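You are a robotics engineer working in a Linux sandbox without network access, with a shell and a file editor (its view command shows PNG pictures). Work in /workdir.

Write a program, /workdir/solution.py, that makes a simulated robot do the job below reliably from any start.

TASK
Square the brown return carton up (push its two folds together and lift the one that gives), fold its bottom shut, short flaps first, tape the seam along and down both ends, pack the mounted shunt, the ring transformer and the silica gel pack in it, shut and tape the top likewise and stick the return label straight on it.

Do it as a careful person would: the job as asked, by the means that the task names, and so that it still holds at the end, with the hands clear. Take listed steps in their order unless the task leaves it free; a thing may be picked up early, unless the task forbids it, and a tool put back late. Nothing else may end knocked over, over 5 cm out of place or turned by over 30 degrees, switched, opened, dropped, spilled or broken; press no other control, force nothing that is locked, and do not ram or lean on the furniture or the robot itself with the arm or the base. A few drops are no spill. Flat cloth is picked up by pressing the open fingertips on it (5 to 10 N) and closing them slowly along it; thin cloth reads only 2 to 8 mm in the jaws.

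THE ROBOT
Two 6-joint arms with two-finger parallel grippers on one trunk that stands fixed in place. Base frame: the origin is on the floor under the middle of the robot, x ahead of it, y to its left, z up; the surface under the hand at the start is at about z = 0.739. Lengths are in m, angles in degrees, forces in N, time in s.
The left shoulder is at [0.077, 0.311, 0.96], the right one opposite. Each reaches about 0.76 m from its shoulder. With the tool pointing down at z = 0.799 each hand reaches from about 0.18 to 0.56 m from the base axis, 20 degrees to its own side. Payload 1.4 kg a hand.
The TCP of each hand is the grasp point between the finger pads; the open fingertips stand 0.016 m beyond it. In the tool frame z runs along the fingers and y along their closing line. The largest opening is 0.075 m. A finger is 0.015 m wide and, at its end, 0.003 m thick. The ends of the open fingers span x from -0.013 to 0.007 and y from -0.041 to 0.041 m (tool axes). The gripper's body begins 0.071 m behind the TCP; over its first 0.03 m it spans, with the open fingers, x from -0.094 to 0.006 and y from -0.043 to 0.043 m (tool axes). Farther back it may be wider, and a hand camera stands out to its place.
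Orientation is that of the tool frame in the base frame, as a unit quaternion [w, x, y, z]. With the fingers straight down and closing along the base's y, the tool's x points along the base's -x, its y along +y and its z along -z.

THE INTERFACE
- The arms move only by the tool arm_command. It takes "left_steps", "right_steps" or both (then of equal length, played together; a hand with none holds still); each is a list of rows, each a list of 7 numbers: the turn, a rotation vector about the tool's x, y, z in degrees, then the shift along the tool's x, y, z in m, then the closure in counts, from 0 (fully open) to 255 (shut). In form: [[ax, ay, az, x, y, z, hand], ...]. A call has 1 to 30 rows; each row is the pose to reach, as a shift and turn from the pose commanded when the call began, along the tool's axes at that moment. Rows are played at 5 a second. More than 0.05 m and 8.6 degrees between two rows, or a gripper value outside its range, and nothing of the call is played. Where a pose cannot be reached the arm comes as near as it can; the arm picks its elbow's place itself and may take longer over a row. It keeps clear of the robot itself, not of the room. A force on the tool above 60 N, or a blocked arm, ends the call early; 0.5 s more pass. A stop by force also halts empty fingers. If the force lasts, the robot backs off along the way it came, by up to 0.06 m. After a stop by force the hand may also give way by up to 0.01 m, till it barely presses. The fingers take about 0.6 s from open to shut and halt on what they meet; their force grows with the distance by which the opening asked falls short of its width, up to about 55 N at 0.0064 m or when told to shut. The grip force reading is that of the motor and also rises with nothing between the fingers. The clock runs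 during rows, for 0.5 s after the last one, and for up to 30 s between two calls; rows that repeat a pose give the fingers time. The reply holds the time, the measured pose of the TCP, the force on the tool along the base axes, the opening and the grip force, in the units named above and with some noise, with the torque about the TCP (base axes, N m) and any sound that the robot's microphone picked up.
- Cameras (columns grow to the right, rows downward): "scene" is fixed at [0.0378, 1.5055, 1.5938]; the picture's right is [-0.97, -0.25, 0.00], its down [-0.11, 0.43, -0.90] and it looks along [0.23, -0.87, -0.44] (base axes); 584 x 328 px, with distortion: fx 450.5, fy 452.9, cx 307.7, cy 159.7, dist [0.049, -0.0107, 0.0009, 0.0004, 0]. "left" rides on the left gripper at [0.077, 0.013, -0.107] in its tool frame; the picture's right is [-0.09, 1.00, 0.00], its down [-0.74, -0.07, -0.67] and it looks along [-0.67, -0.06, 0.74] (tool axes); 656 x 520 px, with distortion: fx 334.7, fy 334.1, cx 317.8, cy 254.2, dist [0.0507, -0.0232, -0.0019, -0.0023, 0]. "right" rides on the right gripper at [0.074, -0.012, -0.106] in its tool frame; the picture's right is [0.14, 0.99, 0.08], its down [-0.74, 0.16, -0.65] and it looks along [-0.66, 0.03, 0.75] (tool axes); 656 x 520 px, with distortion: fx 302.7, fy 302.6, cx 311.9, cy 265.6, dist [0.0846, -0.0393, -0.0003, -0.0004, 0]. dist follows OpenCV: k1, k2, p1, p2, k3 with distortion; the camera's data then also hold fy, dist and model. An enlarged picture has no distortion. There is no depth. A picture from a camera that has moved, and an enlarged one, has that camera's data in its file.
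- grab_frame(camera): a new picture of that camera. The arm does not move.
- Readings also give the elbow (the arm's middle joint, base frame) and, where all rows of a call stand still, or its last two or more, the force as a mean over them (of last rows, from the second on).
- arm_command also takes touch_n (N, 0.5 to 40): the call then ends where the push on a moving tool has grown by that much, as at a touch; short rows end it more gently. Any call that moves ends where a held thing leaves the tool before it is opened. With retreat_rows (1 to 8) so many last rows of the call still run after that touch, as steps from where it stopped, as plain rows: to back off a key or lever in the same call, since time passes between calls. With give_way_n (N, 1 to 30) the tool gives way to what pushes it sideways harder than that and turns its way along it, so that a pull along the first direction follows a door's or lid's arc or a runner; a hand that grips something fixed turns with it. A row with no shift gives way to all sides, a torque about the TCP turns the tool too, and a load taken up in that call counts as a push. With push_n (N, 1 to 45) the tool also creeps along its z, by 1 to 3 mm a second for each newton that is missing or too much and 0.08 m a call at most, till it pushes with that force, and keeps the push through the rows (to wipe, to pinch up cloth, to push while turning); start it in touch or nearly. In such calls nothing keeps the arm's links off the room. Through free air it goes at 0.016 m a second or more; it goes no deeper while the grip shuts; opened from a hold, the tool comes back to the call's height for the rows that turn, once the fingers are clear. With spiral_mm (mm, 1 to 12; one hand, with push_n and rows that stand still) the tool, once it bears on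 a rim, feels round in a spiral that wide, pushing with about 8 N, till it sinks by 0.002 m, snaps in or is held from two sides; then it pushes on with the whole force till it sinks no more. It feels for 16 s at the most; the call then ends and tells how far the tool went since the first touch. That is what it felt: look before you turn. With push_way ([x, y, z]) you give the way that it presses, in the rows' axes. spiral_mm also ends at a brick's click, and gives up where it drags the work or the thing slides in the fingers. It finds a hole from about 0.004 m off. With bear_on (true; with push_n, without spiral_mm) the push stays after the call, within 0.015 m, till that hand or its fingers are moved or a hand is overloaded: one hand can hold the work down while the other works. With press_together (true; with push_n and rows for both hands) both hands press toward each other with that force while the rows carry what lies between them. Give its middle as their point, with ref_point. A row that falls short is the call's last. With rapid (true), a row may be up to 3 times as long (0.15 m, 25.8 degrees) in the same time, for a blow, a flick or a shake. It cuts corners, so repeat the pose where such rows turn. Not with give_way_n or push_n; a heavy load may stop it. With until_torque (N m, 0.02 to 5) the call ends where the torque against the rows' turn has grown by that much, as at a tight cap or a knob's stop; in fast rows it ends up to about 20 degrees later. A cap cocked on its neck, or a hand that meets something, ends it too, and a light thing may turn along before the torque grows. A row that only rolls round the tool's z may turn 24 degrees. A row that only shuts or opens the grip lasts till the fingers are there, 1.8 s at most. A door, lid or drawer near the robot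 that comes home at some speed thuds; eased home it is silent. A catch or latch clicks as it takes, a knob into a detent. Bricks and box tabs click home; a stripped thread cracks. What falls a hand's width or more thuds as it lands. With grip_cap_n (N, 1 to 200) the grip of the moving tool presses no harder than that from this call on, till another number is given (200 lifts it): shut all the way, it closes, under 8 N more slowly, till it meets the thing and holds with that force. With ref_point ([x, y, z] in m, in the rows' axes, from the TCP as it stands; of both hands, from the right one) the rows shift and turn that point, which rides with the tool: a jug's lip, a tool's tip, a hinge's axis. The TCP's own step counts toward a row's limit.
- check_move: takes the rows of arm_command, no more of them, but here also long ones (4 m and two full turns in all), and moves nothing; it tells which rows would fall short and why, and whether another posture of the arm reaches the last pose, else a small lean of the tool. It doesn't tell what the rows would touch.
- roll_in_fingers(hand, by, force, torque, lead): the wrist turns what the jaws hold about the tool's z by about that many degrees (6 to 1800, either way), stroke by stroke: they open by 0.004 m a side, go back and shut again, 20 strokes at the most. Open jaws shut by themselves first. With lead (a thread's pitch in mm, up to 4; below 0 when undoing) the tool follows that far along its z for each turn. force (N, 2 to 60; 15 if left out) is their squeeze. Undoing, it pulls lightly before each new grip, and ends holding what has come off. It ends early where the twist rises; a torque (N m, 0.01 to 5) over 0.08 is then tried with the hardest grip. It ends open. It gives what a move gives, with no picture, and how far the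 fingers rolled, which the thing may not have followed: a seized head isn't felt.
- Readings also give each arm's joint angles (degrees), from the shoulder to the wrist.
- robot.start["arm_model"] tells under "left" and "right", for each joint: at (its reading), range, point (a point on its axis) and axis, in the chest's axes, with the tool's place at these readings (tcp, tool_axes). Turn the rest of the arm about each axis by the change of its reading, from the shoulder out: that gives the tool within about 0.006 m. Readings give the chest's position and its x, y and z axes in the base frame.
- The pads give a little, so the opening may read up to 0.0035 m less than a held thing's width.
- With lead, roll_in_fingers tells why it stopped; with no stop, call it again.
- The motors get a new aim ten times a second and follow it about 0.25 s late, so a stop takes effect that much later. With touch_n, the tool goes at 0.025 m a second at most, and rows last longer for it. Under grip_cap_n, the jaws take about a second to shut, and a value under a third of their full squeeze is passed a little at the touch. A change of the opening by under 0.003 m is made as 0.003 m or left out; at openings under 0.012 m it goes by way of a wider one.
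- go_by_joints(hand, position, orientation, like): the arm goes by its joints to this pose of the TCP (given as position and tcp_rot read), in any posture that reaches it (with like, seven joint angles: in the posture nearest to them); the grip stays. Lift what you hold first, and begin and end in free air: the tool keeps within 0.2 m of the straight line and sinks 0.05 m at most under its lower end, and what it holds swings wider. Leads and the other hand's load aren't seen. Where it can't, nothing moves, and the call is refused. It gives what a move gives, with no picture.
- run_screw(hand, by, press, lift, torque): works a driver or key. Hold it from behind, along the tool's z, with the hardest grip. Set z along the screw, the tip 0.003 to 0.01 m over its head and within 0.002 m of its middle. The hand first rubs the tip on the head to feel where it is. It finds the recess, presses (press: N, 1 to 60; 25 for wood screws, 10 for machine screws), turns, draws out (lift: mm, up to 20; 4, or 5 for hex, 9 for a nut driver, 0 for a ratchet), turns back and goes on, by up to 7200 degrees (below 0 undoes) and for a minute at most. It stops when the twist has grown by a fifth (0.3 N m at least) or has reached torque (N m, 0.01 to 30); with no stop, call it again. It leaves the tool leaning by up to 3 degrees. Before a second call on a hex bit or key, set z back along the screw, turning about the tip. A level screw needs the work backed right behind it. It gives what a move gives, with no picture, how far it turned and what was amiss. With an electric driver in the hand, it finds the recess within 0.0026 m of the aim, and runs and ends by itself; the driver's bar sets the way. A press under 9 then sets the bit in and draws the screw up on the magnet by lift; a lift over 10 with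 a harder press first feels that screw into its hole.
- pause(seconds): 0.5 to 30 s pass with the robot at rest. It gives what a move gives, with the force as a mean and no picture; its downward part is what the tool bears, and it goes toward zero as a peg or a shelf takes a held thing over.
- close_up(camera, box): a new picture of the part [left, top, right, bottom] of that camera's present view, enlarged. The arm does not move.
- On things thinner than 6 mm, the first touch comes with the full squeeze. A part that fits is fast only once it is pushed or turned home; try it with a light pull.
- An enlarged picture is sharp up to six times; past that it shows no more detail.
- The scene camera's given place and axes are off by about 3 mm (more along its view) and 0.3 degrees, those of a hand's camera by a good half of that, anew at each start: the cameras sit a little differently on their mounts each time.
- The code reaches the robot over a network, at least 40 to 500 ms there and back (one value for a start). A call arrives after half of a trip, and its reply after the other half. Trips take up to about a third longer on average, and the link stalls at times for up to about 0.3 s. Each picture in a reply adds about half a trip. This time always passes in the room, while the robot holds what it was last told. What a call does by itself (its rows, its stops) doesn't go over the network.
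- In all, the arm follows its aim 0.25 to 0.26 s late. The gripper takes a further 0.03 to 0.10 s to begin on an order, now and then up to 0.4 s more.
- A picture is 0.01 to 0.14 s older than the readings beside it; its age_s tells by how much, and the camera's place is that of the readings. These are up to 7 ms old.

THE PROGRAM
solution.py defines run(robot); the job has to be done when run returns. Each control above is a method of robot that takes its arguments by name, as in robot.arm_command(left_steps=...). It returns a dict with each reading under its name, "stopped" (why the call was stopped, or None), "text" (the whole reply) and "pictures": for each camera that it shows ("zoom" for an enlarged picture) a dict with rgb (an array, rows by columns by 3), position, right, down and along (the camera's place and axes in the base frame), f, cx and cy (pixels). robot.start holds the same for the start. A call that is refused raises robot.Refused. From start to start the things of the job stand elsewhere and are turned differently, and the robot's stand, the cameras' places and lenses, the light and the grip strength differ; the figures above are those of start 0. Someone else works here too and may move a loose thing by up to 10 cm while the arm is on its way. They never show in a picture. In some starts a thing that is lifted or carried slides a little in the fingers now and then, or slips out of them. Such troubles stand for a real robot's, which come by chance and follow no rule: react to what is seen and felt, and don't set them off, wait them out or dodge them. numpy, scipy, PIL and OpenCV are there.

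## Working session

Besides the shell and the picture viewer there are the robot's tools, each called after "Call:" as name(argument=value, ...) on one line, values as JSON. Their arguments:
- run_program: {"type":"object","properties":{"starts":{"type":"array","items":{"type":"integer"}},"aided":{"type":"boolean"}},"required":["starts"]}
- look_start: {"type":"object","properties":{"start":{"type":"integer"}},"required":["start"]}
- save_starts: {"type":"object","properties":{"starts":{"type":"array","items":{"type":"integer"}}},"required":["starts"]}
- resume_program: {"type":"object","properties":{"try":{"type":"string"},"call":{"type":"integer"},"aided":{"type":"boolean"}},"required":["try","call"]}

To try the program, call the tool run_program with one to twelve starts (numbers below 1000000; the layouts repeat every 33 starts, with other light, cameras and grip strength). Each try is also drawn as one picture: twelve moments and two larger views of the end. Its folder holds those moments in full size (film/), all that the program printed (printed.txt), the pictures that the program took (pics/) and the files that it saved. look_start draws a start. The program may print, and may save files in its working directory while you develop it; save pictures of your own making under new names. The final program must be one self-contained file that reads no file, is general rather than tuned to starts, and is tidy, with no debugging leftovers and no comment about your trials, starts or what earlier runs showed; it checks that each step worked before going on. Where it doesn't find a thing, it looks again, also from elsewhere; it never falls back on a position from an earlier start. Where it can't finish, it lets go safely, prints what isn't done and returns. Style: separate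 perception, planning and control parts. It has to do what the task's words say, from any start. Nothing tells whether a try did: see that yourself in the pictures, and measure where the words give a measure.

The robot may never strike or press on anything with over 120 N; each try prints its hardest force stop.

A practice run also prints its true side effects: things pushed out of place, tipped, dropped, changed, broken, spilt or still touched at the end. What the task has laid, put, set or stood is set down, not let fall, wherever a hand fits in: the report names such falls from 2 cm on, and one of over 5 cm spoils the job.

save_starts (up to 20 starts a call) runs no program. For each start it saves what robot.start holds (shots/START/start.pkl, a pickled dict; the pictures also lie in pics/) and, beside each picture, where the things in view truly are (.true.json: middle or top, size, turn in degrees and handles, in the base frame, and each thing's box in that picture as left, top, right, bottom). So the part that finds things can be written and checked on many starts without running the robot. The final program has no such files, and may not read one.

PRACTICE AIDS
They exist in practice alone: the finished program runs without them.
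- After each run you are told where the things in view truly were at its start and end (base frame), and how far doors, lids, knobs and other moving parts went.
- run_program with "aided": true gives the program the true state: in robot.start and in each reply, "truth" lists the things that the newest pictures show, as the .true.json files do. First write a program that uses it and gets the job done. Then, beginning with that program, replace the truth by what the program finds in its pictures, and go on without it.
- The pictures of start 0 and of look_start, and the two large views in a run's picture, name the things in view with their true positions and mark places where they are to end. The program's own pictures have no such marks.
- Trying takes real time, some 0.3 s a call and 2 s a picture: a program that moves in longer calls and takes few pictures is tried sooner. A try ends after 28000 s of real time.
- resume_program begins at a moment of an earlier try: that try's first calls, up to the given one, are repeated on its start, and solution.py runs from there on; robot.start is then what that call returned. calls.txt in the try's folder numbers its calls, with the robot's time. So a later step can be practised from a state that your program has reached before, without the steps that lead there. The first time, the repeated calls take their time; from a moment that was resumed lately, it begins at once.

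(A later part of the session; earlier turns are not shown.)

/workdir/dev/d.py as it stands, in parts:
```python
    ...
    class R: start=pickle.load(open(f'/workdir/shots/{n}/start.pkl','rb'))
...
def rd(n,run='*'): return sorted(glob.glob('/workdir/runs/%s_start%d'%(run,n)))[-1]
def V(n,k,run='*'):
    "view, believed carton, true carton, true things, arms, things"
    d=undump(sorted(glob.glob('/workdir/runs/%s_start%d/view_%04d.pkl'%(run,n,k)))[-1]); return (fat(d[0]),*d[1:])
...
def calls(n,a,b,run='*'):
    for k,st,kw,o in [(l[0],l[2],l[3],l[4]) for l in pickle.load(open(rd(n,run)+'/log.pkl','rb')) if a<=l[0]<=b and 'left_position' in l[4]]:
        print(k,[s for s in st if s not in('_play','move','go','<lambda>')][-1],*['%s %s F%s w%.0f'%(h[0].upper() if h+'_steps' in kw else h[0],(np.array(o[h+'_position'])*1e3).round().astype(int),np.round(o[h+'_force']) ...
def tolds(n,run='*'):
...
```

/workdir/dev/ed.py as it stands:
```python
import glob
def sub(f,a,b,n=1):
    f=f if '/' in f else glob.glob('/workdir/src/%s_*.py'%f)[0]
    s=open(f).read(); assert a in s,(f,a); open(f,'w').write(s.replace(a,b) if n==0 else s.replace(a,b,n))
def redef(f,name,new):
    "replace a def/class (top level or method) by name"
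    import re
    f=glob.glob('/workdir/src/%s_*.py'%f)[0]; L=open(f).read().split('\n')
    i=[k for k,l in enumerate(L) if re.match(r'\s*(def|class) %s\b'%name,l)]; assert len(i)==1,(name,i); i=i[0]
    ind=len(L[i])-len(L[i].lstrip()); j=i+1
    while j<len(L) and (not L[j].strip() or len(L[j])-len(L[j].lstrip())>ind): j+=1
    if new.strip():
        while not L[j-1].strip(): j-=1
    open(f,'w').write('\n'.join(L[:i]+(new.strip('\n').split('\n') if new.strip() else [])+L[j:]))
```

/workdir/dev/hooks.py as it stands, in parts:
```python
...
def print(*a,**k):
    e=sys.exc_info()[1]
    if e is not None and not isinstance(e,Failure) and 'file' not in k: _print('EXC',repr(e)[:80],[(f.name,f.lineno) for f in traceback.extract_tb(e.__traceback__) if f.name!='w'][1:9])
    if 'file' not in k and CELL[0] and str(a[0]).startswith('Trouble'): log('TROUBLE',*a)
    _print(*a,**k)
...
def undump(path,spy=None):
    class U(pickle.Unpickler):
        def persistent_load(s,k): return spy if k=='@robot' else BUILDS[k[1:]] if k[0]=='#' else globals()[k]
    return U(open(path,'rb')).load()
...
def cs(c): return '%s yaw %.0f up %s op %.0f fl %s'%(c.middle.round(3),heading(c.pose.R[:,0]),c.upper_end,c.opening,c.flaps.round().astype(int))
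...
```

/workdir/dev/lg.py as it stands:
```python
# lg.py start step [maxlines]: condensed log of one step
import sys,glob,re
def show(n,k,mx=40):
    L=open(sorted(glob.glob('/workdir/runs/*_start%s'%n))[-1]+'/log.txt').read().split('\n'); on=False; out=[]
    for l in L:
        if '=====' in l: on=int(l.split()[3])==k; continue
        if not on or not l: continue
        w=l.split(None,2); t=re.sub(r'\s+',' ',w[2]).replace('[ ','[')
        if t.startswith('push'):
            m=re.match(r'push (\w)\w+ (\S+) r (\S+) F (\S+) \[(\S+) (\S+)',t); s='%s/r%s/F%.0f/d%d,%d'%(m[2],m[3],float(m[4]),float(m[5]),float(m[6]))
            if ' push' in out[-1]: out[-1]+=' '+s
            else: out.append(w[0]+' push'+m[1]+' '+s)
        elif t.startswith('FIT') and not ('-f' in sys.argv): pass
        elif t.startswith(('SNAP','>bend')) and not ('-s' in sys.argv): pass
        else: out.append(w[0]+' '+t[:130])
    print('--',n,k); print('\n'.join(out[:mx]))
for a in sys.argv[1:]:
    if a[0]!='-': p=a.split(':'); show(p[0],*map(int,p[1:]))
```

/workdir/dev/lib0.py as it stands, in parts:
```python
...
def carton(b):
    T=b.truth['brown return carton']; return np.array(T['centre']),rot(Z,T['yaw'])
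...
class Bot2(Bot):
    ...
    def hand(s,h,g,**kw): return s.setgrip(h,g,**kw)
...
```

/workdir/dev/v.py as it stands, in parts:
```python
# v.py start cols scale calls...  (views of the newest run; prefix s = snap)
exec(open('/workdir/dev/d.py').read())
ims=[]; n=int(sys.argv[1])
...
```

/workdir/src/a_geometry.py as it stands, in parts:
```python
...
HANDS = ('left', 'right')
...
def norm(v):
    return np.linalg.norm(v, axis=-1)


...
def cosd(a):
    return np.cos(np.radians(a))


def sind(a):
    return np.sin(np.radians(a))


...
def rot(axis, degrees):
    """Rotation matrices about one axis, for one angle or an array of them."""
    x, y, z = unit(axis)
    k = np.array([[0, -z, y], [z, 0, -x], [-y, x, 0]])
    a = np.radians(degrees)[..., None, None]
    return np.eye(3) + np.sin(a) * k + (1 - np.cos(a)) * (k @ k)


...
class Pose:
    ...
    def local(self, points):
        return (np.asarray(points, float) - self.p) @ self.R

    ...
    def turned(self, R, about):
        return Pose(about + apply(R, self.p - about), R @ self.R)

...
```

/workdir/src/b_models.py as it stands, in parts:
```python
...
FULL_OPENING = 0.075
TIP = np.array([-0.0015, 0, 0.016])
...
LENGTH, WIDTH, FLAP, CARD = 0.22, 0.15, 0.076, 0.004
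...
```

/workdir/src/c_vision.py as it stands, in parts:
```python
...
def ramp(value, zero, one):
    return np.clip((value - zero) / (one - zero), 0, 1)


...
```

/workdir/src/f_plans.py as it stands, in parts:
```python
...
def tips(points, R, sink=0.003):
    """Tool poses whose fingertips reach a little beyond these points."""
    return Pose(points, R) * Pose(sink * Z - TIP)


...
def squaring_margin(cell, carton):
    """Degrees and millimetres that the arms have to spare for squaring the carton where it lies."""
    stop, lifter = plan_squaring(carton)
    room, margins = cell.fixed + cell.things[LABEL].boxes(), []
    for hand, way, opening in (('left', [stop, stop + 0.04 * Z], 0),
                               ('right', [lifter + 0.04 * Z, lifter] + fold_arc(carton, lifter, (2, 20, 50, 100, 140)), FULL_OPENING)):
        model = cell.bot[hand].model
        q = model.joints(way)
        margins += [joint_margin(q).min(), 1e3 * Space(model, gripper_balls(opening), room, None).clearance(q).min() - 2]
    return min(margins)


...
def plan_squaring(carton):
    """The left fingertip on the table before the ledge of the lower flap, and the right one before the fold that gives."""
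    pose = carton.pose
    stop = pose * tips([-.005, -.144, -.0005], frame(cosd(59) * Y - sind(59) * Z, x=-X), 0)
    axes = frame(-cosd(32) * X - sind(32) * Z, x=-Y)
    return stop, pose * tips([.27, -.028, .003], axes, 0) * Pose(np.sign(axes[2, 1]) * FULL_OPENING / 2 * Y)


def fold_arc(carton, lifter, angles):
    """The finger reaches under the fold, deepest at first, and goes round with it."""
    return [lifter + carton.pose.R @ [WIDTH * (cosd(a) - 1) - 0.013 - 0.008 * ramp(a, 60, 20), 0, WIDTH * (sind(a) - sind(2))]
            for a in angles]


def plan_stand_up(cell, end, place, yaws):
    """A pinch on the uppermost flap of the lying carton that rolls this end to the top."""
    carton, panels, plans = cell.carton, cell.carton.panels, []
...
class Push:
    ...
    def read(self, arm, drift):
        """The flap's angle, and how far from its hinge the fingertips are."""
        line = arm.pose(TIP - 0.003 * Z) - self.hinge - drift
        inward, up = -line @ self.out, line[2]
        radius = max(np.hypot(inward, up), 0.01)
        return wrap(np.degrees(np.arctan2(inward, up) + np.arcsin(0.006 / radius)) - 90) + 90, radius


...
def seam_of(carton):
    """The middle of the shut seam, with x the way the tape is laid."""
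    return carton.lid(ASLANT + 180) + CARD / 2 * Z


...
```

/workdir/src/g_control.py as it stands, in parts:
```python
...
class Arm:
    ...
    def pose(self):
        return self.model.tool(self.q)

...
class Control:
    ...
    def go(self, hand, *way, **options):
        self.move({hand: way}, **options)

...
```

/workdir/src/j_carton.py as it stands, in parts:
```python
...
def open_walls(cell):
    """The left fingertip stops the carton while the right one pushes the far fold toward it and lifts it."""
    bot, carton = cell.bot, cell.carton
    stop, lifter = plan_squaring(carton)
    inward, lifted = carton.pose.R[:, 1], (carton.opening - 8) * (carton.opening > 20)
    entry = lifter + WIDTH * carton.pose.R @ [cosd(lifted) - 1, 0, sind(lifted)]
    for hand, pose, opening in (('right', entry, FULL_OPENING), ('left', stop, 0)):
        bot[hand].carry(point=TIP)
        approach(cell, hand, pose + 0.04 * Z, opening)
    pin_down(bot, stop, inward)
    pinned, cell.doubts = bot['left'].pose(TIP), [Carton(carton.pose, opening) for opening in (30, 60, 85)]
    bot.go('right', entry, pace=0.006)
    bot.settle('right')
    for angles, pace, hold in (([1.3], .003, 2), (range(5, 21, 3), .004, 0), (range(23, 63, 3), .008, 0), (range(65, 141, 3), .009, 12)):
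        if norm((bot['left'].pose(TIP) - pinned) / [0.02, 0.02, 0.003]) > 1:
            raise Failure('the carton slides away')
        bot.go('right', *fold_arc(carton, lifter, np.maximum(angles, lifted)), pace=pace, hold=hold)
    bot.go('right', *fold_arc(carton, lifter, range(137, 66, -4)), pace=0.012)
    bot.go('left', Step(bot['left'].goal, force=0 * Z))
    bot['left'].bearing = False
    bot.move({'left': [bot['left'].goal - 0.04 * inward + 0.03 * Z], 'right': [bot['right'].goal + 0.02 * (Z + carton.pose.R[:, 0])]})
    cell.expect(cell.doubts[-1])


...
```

```bash
cd /workdir && cat > /tmp/e.py <<'EOF'
exec(open('/workdir/dev/ed.py').read())
sub('f','tips([.27, -.028, .003], axes, 0)','tips([.27, -.055, .003], axes, 0)')
sub('f','''    """The left fingertip on the table before the ledge of the lower flap, and the right one before the fold that gives."""''',
'''    """The left fingertip on the table before the ledge of the lower flap, and the right one before the fold that gives.

    It takes that fold on the ledge's side, or the whole carton would tilt up."""''')
redef('f','fold_arc','''
def fold_arc(carton, lifter, angles):
    """The finger reaches under the fold, deepest at first, and goes round with it. The wrist swings clear of the other hand."""
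    tip = min((lifter(TIP + s * FULL_OPENING / 2 * Y) for s in (-1, 1)), key=lambda point: point[2])
    return [lifter.turned(rot(Z, 14 * ramp(a, 60, 130)), tip)
            + carton.pose.R @ [WIDTH * (cosd(a) - 1) - 0.013 - 0.008 * ramp(a, 60, 20), 0, WIDTH * (sind(a) - sind(2))]
            for a in angles]
''')
sub('j','''    for angles, pace, hold in (([1.3], .003, 2), (range(5, 21, 3), .004, 0), (range(23, 63, 3), .008, 0), (range(65, 141, 3), .009, 12)):
        if norm((bot['left'].pose(TIP) - pinned) / [0.02, 0.02, 0.003]) > 1:
            raise''','''    for angles, pace, hold in (([1.3], .003, 2), (range(5, 21, 3), .004, 0), (range(23, 63, 3), .008, 0), (range(65, 141, 3), .009, 12)):
        if norm((bot['left'].pose(TIP) - pinned) / [0.02, 0.02, 0.002]) > 1:
            bot.go('right', *fold_arc(carton, lifter, np.maximum(np.linspace(angles[0], 2, 8), lifted)), entry, pace=0.008)
            raise''')
EOF
python3 /tmp/e.py; python3 dev/lg.py 132:3:14 -f | cut -c1-260;  python3 dev/lg.py 146:3:14 | cut -c1-260; sed -n '/^class Push/,/^def seam_of/p' src/f_plans.py
```

```text
-- 132 3
226 PLAN turn the carton [15. 95. 46.] ['left']
226 >lead_by_flaps
230 FIT [230] 0.97/218 ERR [-3 -1 0] r [-0. -0. -0.4] op 0.5 fl [-2 0 0 -1 0 0 0 0]
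232 GRIP left 0.0027
241 FIT [239, 241] 0.86/370 ERR [-1 3 0] r [-0.1 -0.1 -0.3] op 0.5 fl [1 1 0 0 0 0 0 0]
241 CARTON [0.465 -0.041 0.869] yaw -28 up 0 op 89 fl [0 94 0 95 0 0 0 0]
241 PAIR plan_long_flap [38. 129. 18.] [22. 113. 14.] gap 79
244 FIT [244] 0.93/80 ERR [-1 -1 0] r [-0.1 -0.1 -1. ] op 0.5 fl [4 1 1 0 0 0 0 0]
249 FIT [249] 0.90/62 ERR [-2 -3 0] r [-0. -0.2 0. ] op 0.3 fl [1 1 1 0 0 0 0 0]
250 pushl 17/r59/F5/d-2,1 20/r58/F6/d0,-2 21/r58/F8/d-1,-2 24/r57/F10/d0,-3 25/r57/F12/d0,-3 27/r56/F14/d0,-4 29/r54/F16/d0,-4 30/r53/F16/d0,-4
265 FIT [263, 265] 0.40/351 ERR [-8 -19 0] r [-0.1 -0.1 2. ] op 4.6 fl [6 6 55 6 -1 0 0 0]
265 FIT [263, 265] 0.73/293 ERR [-1 1 0] r [-0.1 -0.1 -0.6] op 0.9 fl [1 0 49 0 -1 0 0 0]
265 FIT [263, 265] 0.88/310 ERR [0 1 0] r [-0.1 -0.1 -0.6] op 0.6 fl [0 2 1 0 -1 0 0 0]
265 FIT [263, 265] 0.38/292 ERR [14 52 0] r [-0. -0.1 28.7] op -28.2 fl [-2 0 52 -2 -1 0 0 0]
-- 146 3
259 PLAN turn the carton [37. 84. 47.] ['left']
259 >lead_by_flaps
265 GRIP left 0.0025
274 CARTON [0.466 -0.041 0.869] yaw -29 up 0 op 88 fl [0 96 0 95 0 0 0 0]
274 PAIR plan_long_flap [31. 129. 12.] [20. 65. 14.] gap 31
284 pushl 16/r62/F5/d0,1 30/r59/F6/d-1,1 48/r58/F6/d0,1 65/r55/F6/d0,1 80/r53/F6/d0,1 86/r52/F6/d0,0
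297 CARTON [0.468 -0.041 0.869] yaw -30 up 0 op 88 fl [0 94 52 96 0 0 0 0]
297 PAIR plan_long_flap [33. 120. 11.] [28. 135. 25.] gap 46
306 pushr 14/r57/F5/d-1,0 18/r48/F6/d2,5 64/r99/F8/d-34,-15 93/r57/F4/d-22,0
317 CARTON [0.508 0.039 0.869] yaw -30 up 0 op 88 fl [0 95 53 95 0 0 0 0]
317 PLAN turn the carton [40. 81. 47.] ['left']
317 >lead_by_flaps
323 GRIP left 0.0025
332 CARTON [0.461 -0.043 0.869] yaw -29 up 0 op 88 fl [0 96 55 95 0 0 0 0]
class Push:
    """Fingertips that fold one of the upper flaps inward, as far as `last` degrees.

    While the flap is still steep, one of them stands farther off by `spread`, which keeps the walls square.
    A short flap that takes much force is also pushed aside, which frees its corner from the wall."""

    def __init__(self, carton, side, last, opening, spread=np.zeros(3), run_up=0.03):
        self.hinge, self.out = carton.panels.C[side] + HALF_HEIGHT[side % 2] * Z, carton.outward(side)
        self.first, self.last, self.opening, self.spread = carton.upper_flaps()[side], last, opening, spread
        self.inset, self.downward = (0, 0) if side % 2 else (0.012, 18 if carton.upper_flaps()[2 - side] > 40 else 30)
        self.aside = 0.45 * carton.outward(side - 1) if side % 2 and carton.can_shear() and not spread.any() else np.zeros(3)
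        if opening:
            spin, *self.leans, tilt = grid((0, 180), range(-10, 61, 5), range(-25, 50, 5), [0])
        else:
            spin, *self.leans, tilt = grid(range(0, 360, 30), range(0, 51, 10), range(0, 41, 10), range(-45, 46, 15))
        self.axes = rot(self.out, tilt) @ frame(-Z, x=self.out) @ rot(Z, spin)
        self.carton, self.side, self.run_up = carton, side, run_up

    def normal(self, angle):
        return sind(angle) * Z + cosd(angle) * self.out

    def step(self, angle, force=0.0, force_angle=0.0, gap=0.006):
        point = self.hinge + (0.06 - self.inset * angle / 90) * self.normal(angle + 90) + gap * self.normal(angle)
        lean, spread = self.leans[0] + (self.leans[1] - self.leans[0]) * angle / self.last, self.spread * ramp(angle, 60, 20)
        return Step(tips(point + spread / 3, rot(np.cross(Z, self.out), lean) @ self.axes), closure(self.opening + norm(spread)),
                    max(force - 4, 0) * self.aside - force * self.normal(max(force_angle, self.downward * ramp(force, 2, 6))))

    def stages(self):
        angles = np.linspace(self.first, self.last, 6)
        return [self.first, *angles], [self.step(self.first, gap=self.run_up)] + [self.step(a, 6.5, a) for a in angles]

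    def options(self, cell, hand):
        angles, steps = self.stages()
        cell.bot[hand].carry(point=TIP)
        return Options(cell.bot[hand], Pose.row([s.pose for s in steps]), cell.room('carton'),
                       [self.carton.folded([self.side], a).panels for a in angles], np.abs(np.subtract(*self.leans)) / 200,
                       self.opening + norm(self.spread), np.array([s.force for s in steps]))

    def choose(self, index):
        self.axes, self.leans = self.axes[index], [lean[index] for lean in self.leans]

    def read(self, arm, drift):
        """The flap's angle, and how far from its hinge the fingertips are."""
        line = arm.pose(TIP - 0.003 * Z) - self.hinge - drift
        inward, up = -line @ self.out, line[2]
        radius = max(np.hypot(inward, up), 0.01)
        return wrap(np.degrees(np.arctan2(inward, up) + np.arcsin(0.006 / radius)) - 90) + 90, radius


def plan_short_flap(cell, side):
    """The hand that folds a short flap, its push, and the other hand's pinch on the near long flap."""
    carton = cell.carton
    hand, near = 'left' if carton.outward(side)[1] > 0 else 'right', carton.side(-X, (0, 2))
    push = Push(carton.squared(near), side, 160, 0.045,
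                0.03 * carton.outward(near) * (carton.upper_flaps()[4 - side] < 70), 0.03 + 0.11 * abs(cosd(carton.opening)))
    pinch, lean, along, others = flap_pinches(carton.folded([near], -1), near, SIDE[hand] * np.array([.05, .07, .085]))
    options = {hand: push.options(cell, hand), OTHER[hand]: Options(
        cell.bot[OTHER[hand]], Pose.row([pinch + 0.045 * Z] + [pinch] * 6), cell.room('carton'), others,
        np.abs(SIDE[hand] * lean - 45) / 60 - 10 * np.abs(along), 0.04, [-s.force * [1, 1, 0] for s in push.stages()[1]], bare=0)}
    ranks = best_pair(options)
    push.choose(options[hand].index[ranks[hand]])
    return hand, push, options[OTHER[hand]].ways[ranks[OTHER[hand]]]


LONG_FLAP_OPENINGS = {'left': 0, 'right': FULL_OPENING}


def plan_long_flap(cell, side):
    """The hand that folds a long flap, its push, and the other hand's way to back the opposite wall.

    If the flap on that wall is folded already, the other hand presses on it instead."""
    carton, out = cell.carton, -cell.carton.outward(side)
    hand, folded = 'left' if out @ carton.lid(ASLANT).R[:, 1] < 0 else 'right', carton.upper_flaps()[2 - side] > 40
    push, press = Push(carton, side, 93, LONG_FLAP_OPENINGS[hand]), -10.0 * folded * Z
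    opening, arm = LONG_FLAP_OPENINGS[OTHER[hand]], cell.bot[OTHER[hand]]
    spin, lean, tilt = grid((0, 180), range(10, 71, 5), [0]) if opening else grid(range(0, 360, 30), range(10, 61, 10), range(-45, 46, 15))
    pose = tips(carton.panels.C[2 - side] + HALF_HEIGHT[0] * Z + (0.012 * Z - 0.02 * out if folded else 0.005 * out - 0.012 * Z),
                rot(np.cross(Z, out), lean) @ rot(out, tilt) @ frame(-Z, x=out) @ rot(Z, spin))
    arm.carry(point=TIP)
    options = {hand: push.options(cell, hand), arm.hand: Options(
        arm, Pose.row([pose + 0.03 * unit(out + 2 * folded * Z)] + [pose] * 6), cell.room('carton'), carton.panels,
        np.abs(lean - 35) / 100, opening, [press - s.force * [1, 1, 0] for s in push.stages()[1]], bare=0.025)}
    ranks = best_pair(options)
    push.choose(options[hand].index[ranks[hand]])
    way = options[arm.hand].ways[ranks[arm.hand]]
    return hand, push, (way[0], way[1], Step(way[1], force=press))


def seam_of(carton):
```

```bash
cd /workdir && python3 dev/lg.py 132:3:24 | tail -n +8 | cut -c1-330; cat dev/v.py | cut -c1-200; cat > /tmp/t.py <<'EOF'
exec(open('/workdir/dev/d.py').read())
cell=undump(rd(132)+'/3.ckpt')[0]; T=tolds(132); c=V(132,249)[2]; S=seam_of(c); print(cs(c))
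for k in [246,247,*range(248,262)]:
    if 'left_position' not in T[k][1]: continue
    s=''
    for h in HANDS:
        a=cell.bot[h]; a.read(T[k][1]); s+=' %s %s z%s x%s F%s w%.0f'%(h[0],(S.local(a.pose(TIP))*1e3).round().astype(int),(a.pose.R[:,2]@S.R).round(1),(a.pose.R[:,0]@S.R).round(1),(a.felt@S.R).round().astype(int),a.opening*1e3)
    print(k,re.sub(r'\s+',' ',s))
EOF
python3 /tmp/t.py
```

```text
265 CARTON [0.492 -0.004 0.869] yaw -31 up 0 op 88 fl [0 94 0 93 0 0 0 0]
265 PLAN turn the carton [17. 99. 46.] ['left']
265 >lead_by_flaps
272 GRIP left 0.0027
282 CARTON [0.46 -0.04 0.869] yaw -28 up 0 op 88 fl [0 94 0 94 0 0 0 0]
282 PAIR plan_long_flap [50. 139. 15.] [20. 113. 14.] gap 78
290 pushl 10/r58/F5/d0,1 13/r45/F7/d-3,0 15/r44/F8/d-3,0 44/r60/F10/d0,3 88/r70/F9/d1,4
302 CARTON [0.466 -0.03 0.869] yaw -28 up 0 op 88 fl [0 94 54 94 0 0 0 0]
302 PAIR plan_long_flap [17. 108. 13.] [45. 146. 29.] gap 33
310 pushr 21/r70/F5/d-1,-1 27/r69/F5/d5,10 30/r69/F7/d5,11 33/r70/F8/d5,12 37/r70/F10/d4,12 38/r71/F12/d4,13 42/r73/F14/d3,14 44/r73/F16/d3,15 47/r75/F16/d1,16
334 FAIL see_carton the carton was not found
334 TROUBLE Trouble while trying to fold the long bottom flaps: the carton was not found.
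334 >let_go
347 FAIL see_carton the carton was not found
347 TROUBLE Trouble while trying to fold the long bottom flaps: the carton was not found.
347 >let_go
360 FAIL see_carton the carton was not found
360 TROUBLE Trouble while trying to fold the long bottom flaps: the carton was not found.
# v.py start cols scale calls...  (views of the newest run; prefix s = snap)
exec(open('/workdir/dev/d.py').read())
ims=[]; n=int(sys.argv[1])
for a in sys.argv[4:]:
    if ':' in a: n,a=a.split(':'); n=int(n)
    if a[0]=='s':
        for f in sorted(glob.glob(rd(n)+'/snap_*%s*.jpg'%a[1:])): im=np.array(Image.open(f)); ims.append(tag(cv2.resize(im,(656,int(656*im.shape[0]/im.shape[1]))),f.split('snap_')[1][:-4]))
    else:
        v,c,*_=V(n,int(a.rstrip('c'))); im=v.rgb.copy()
        if a[-1]=='c': draw(im,v,c.panels)
        h,w=im.shape[:2]; an=np.degrees(np.arctan2(v.pose.R[2,0],-v.pose.R[2,1])); ims.append(tag(cv2.warpAffine(im,cv2.getRotationMatrix2D((w/2,h/2),180*(abs(an)>90),1),(w,h)),'%d:%s'%(n,a)))
mont(ims,int(sys.argv[2]),float(sys.argv[3]))
[ 0.467 -0.041  0.869] yaw -28 up 0 op 88 fl [-1 93 -1 94  0  0  0  0]
246  l [190 -75 216] z[-0.6 0.1 -0.8] x[-0.1 -1. -0.1] F[-3 2 4] w32 r [ 3 80 -14] z[-0. -0.9 -0.3] x[-0. 0.3 -0.9] F[2 2 2] w75
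247  l [190 -75 216] z[-0.6 0.1 -0.8] x[-0.1 -1. -0.1] F[-2 2 4] w0 r [ 3 80 -14] z[-0. -0.9 -0.3] x[-0. 0.3 -0.9] F[1 2 1] w75
248  l [ -1 -105 53] z[-0.5 0.5 -0.7] x[ 0.4 -0.5 -0.7] F[ 6 2 -2] w0 r [ 3 80 -14] z[-0. -0.9 -0.3] x[-0. 0.3 -0.9] F[1 2 1] w75
250  l [ -1 -62 54] z[-0.5 0.6 -0.7] x[ 0.4 -0.5 -0.8] F[-7 -5 4] w0 r [ 5 81 -15] z[ 0. -0.9 -0.3] x[ 0. 0.3 -0.9] F[ 1 6 -2] w75
251  l [ -8 -58 52] z[-0.5 0.5 -0.7] x[ 0.4 -0.5 -0.8] F[-2 -8 4] w0 r [ 2 82 -19] z[-0. -0.9 -0.4] x[-0. 0.4 -0.9] F[1 6 0] w75
252  l [ -9 -56 52] z[-0.5 0.5 -0.6] x[ 0.4 -0.5 -0.8] F[ -5 -10 6] w0 r [ 2 82 -19] z[-0. -0.9 -0.4] x[ 0. 0.4 -0.9] F[ 0 7 -1] w74
253  l [-10 -54 50] z[-0.5 0.5 -0.6] x[ 0.4 -0.5 -0.8] F[ -1 -12 8] w0 r [ 2 83 -19] z[-0. -0.9 -0.4] x[ 0. 0.4 -0.9] F[ 1 10 -3] w74
254  l [-10 -53 50] z[-0.5 0.5 -0.6] x[ 0.4 -0.5 -0.8] F[ -6 -13 8] w0 r [ 1 83 -20] z[-0. -0.9 -0.4] x[ 0. 0.4 -0.9] F[-1 9 -2] w74
255  l [-10 -51 48] z[-0.5 0.5 -0.6] x[ 0.4 -0.5 -0.8] F[ -1 -15 9] w0 r [ 1 84 -21] z[-0. -0.9 -0.4] x[ 0. 0.4 -0.9] F[ 0 12 -1] w74
256  l [ -9 -50 46] z[-0.5 0.5 -0.6] x[ 0.4 -0.5 -0.8] F[ -1 -14 10] w0 r [ 1 84 -21] z[-0. -0.9 -0.4] x[ 0. 0.4 -0.9] F[ 0 12 -3] w74
257  l [-10 -49 45] z[-0.5 0.5 -0.6] x[ 0.4 -0.5 -0.8] F[ 0 -15 11] w0 r [ 1 84 -22] z[-0. -0.9 -0.4] x[ 0. 0.4 -0.9] F[ 0 14 -2] w74
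258  l [-10 -49 45] z[-0.5 0.5 -0.6] x[ 0.4 -0.5 -0.8] F[ -1 -15 11] w0 r [ 1 84 -22] z[-0. -0.9 -0.4] x[ 0. 0.4 -0.9] F[ 1 13 -2] w74
259  l [ -4 -62 52] z[-0.5 0.5 -0.7] x[ 0.4 -0.5 -0.7] F[ 7 1 -1] w0 r [ 1 84 -21] z[-0. -0.9 -0.4] x[ 0. 0.4 -0.9] F[ 0 1 -1] w75
260  l [ -1 -57 79] z[-0.5 0.6 -0.7] x[ 0.4 -0.5 -0.7] F[ 7 1 -2] w0 r [ 2 84 -21] z[-0. -0.9 -0.4] x[ 0. 0.4 -0.9] F[ 0 1 -1] w75
261  l [ 0 -56 79] z[-0.5 0.5 -0.7] x[ 0.4 -0.5 -0.7] F[ 6 0 -2] w0 r [ 4 110 -16] z[ 0. -0.9 -0.3] x[ 0. 0.3 -0.9] F[-3 -3 -1] w75
```

```bash
cd /workdir; sed -n '/^def fit_carton/,/^def taped_share/p' src/d_finding.py
```

```text
def fit_carton(views, carton, shift=0.015, shear=5.0, bend=5.0):
    """The carton's state fitted to the edges in some pictures, and that fit."""
    upper = np.repeat([carton.upper_end == BOTTOM, carton.upper_end != BOTTOM], 4)

    def state(x):
        flaps = carton.flaps.copy()
        flaps[upper] += x[4:8]
        return Carton(carton.slide(carton.middle + [x[0], x[1], 0], x[2]) * carton.pose, carton.opening + x[3], flaps)

    def model(x):
        panels = state(x).panels
        return [panels.at(Pose(camera_error)) for camera_error in x[8:].reshape(-1, 3)]

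    spread = [shift, shift, 400 * shift, shear] + [bend] * 4 + [0.0015] * 3 * len(views)
    fit = max((Fit(views, model, spread, seed=seed) for seed in range(2)), key=lambda f: f.share)
    return state(fit.x), fit


def rim_evidence(views, panels):
    """How many more of the panels' rim points lie on an edge than would by chance."""
    total = 0.0
    for view in views:
        index, _, *rims = visible_rims(view, panels)
        if len(index):
            total += (rim_scores(view, *rims, 2).max(1) - 0.4).sum()
    return total


def search_flaps(views, carton):
    """The carton with each upper flap at the angle that agrees best with the pictures."""
    for side in (0, 2, 1, 3):
        states = [carton] + [carton.folded([side], angle) for angle in range(-18, 124, 3)]
        scores = np.array([rim_evidence(views, state.panels) for state in states])
        carton = states[np.argmax(scores + 4 * (np.arange(len(states)) == 0))]
    return carton


def locate_carton(views, guesses):
    """The carton's state and how much of its outline shows. It is as the first guess says, or one of them slid and sheared."""
    carton, fit = fit_carton(views, guesses[0])
    if fit.share < 0.65:
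        sheared = [guesses[0].sheared(opening) for opening in (55, 70, 110, 125) if guesses[0].can_shear()]
        guesses = [search_carton(views, guess, 0.12, range(-45, 46, 9)) for guess in guesses + sheared]
        carton, fit = max([(carton, fit)] + [fit_carton(views, guess) for guess in guesses], key=lambda f: f[1].share)
    if carton.upper_end is not None and carton.upper_flaps()[::2].min() < 75:
        guess = search_flaps(views, carton)
        if guess is not carton:
            carton, fit = fit_carton(views, guess, 0.005)
    shut = np.repeat(carton.flaps.reshape(2, 4)[:, ::2].min(1) > 75, 4)
    return Carton(carton.pose, carton.opening, np.select([shut, np.abs(carton.flaps) < 7], [90, 0], carton.flaps)), fit.share


def taped_share(views, carton, points, across):
```

```bash
cd /workdir && wc -l src/*.py
```

```text
   188 src/a_geometry.py
   273 src/b_models.py
   260 src/c_vision.py
   323 src/d_finding.py
   138 src/e_planning.py
   571 src/f_plans.py
   274 src/g_control.py
   210 src/h_workcell.py
   170 src/i_handling.py
   378 src/j_carton.py
   140 src/k_job.py
  2925 total
```

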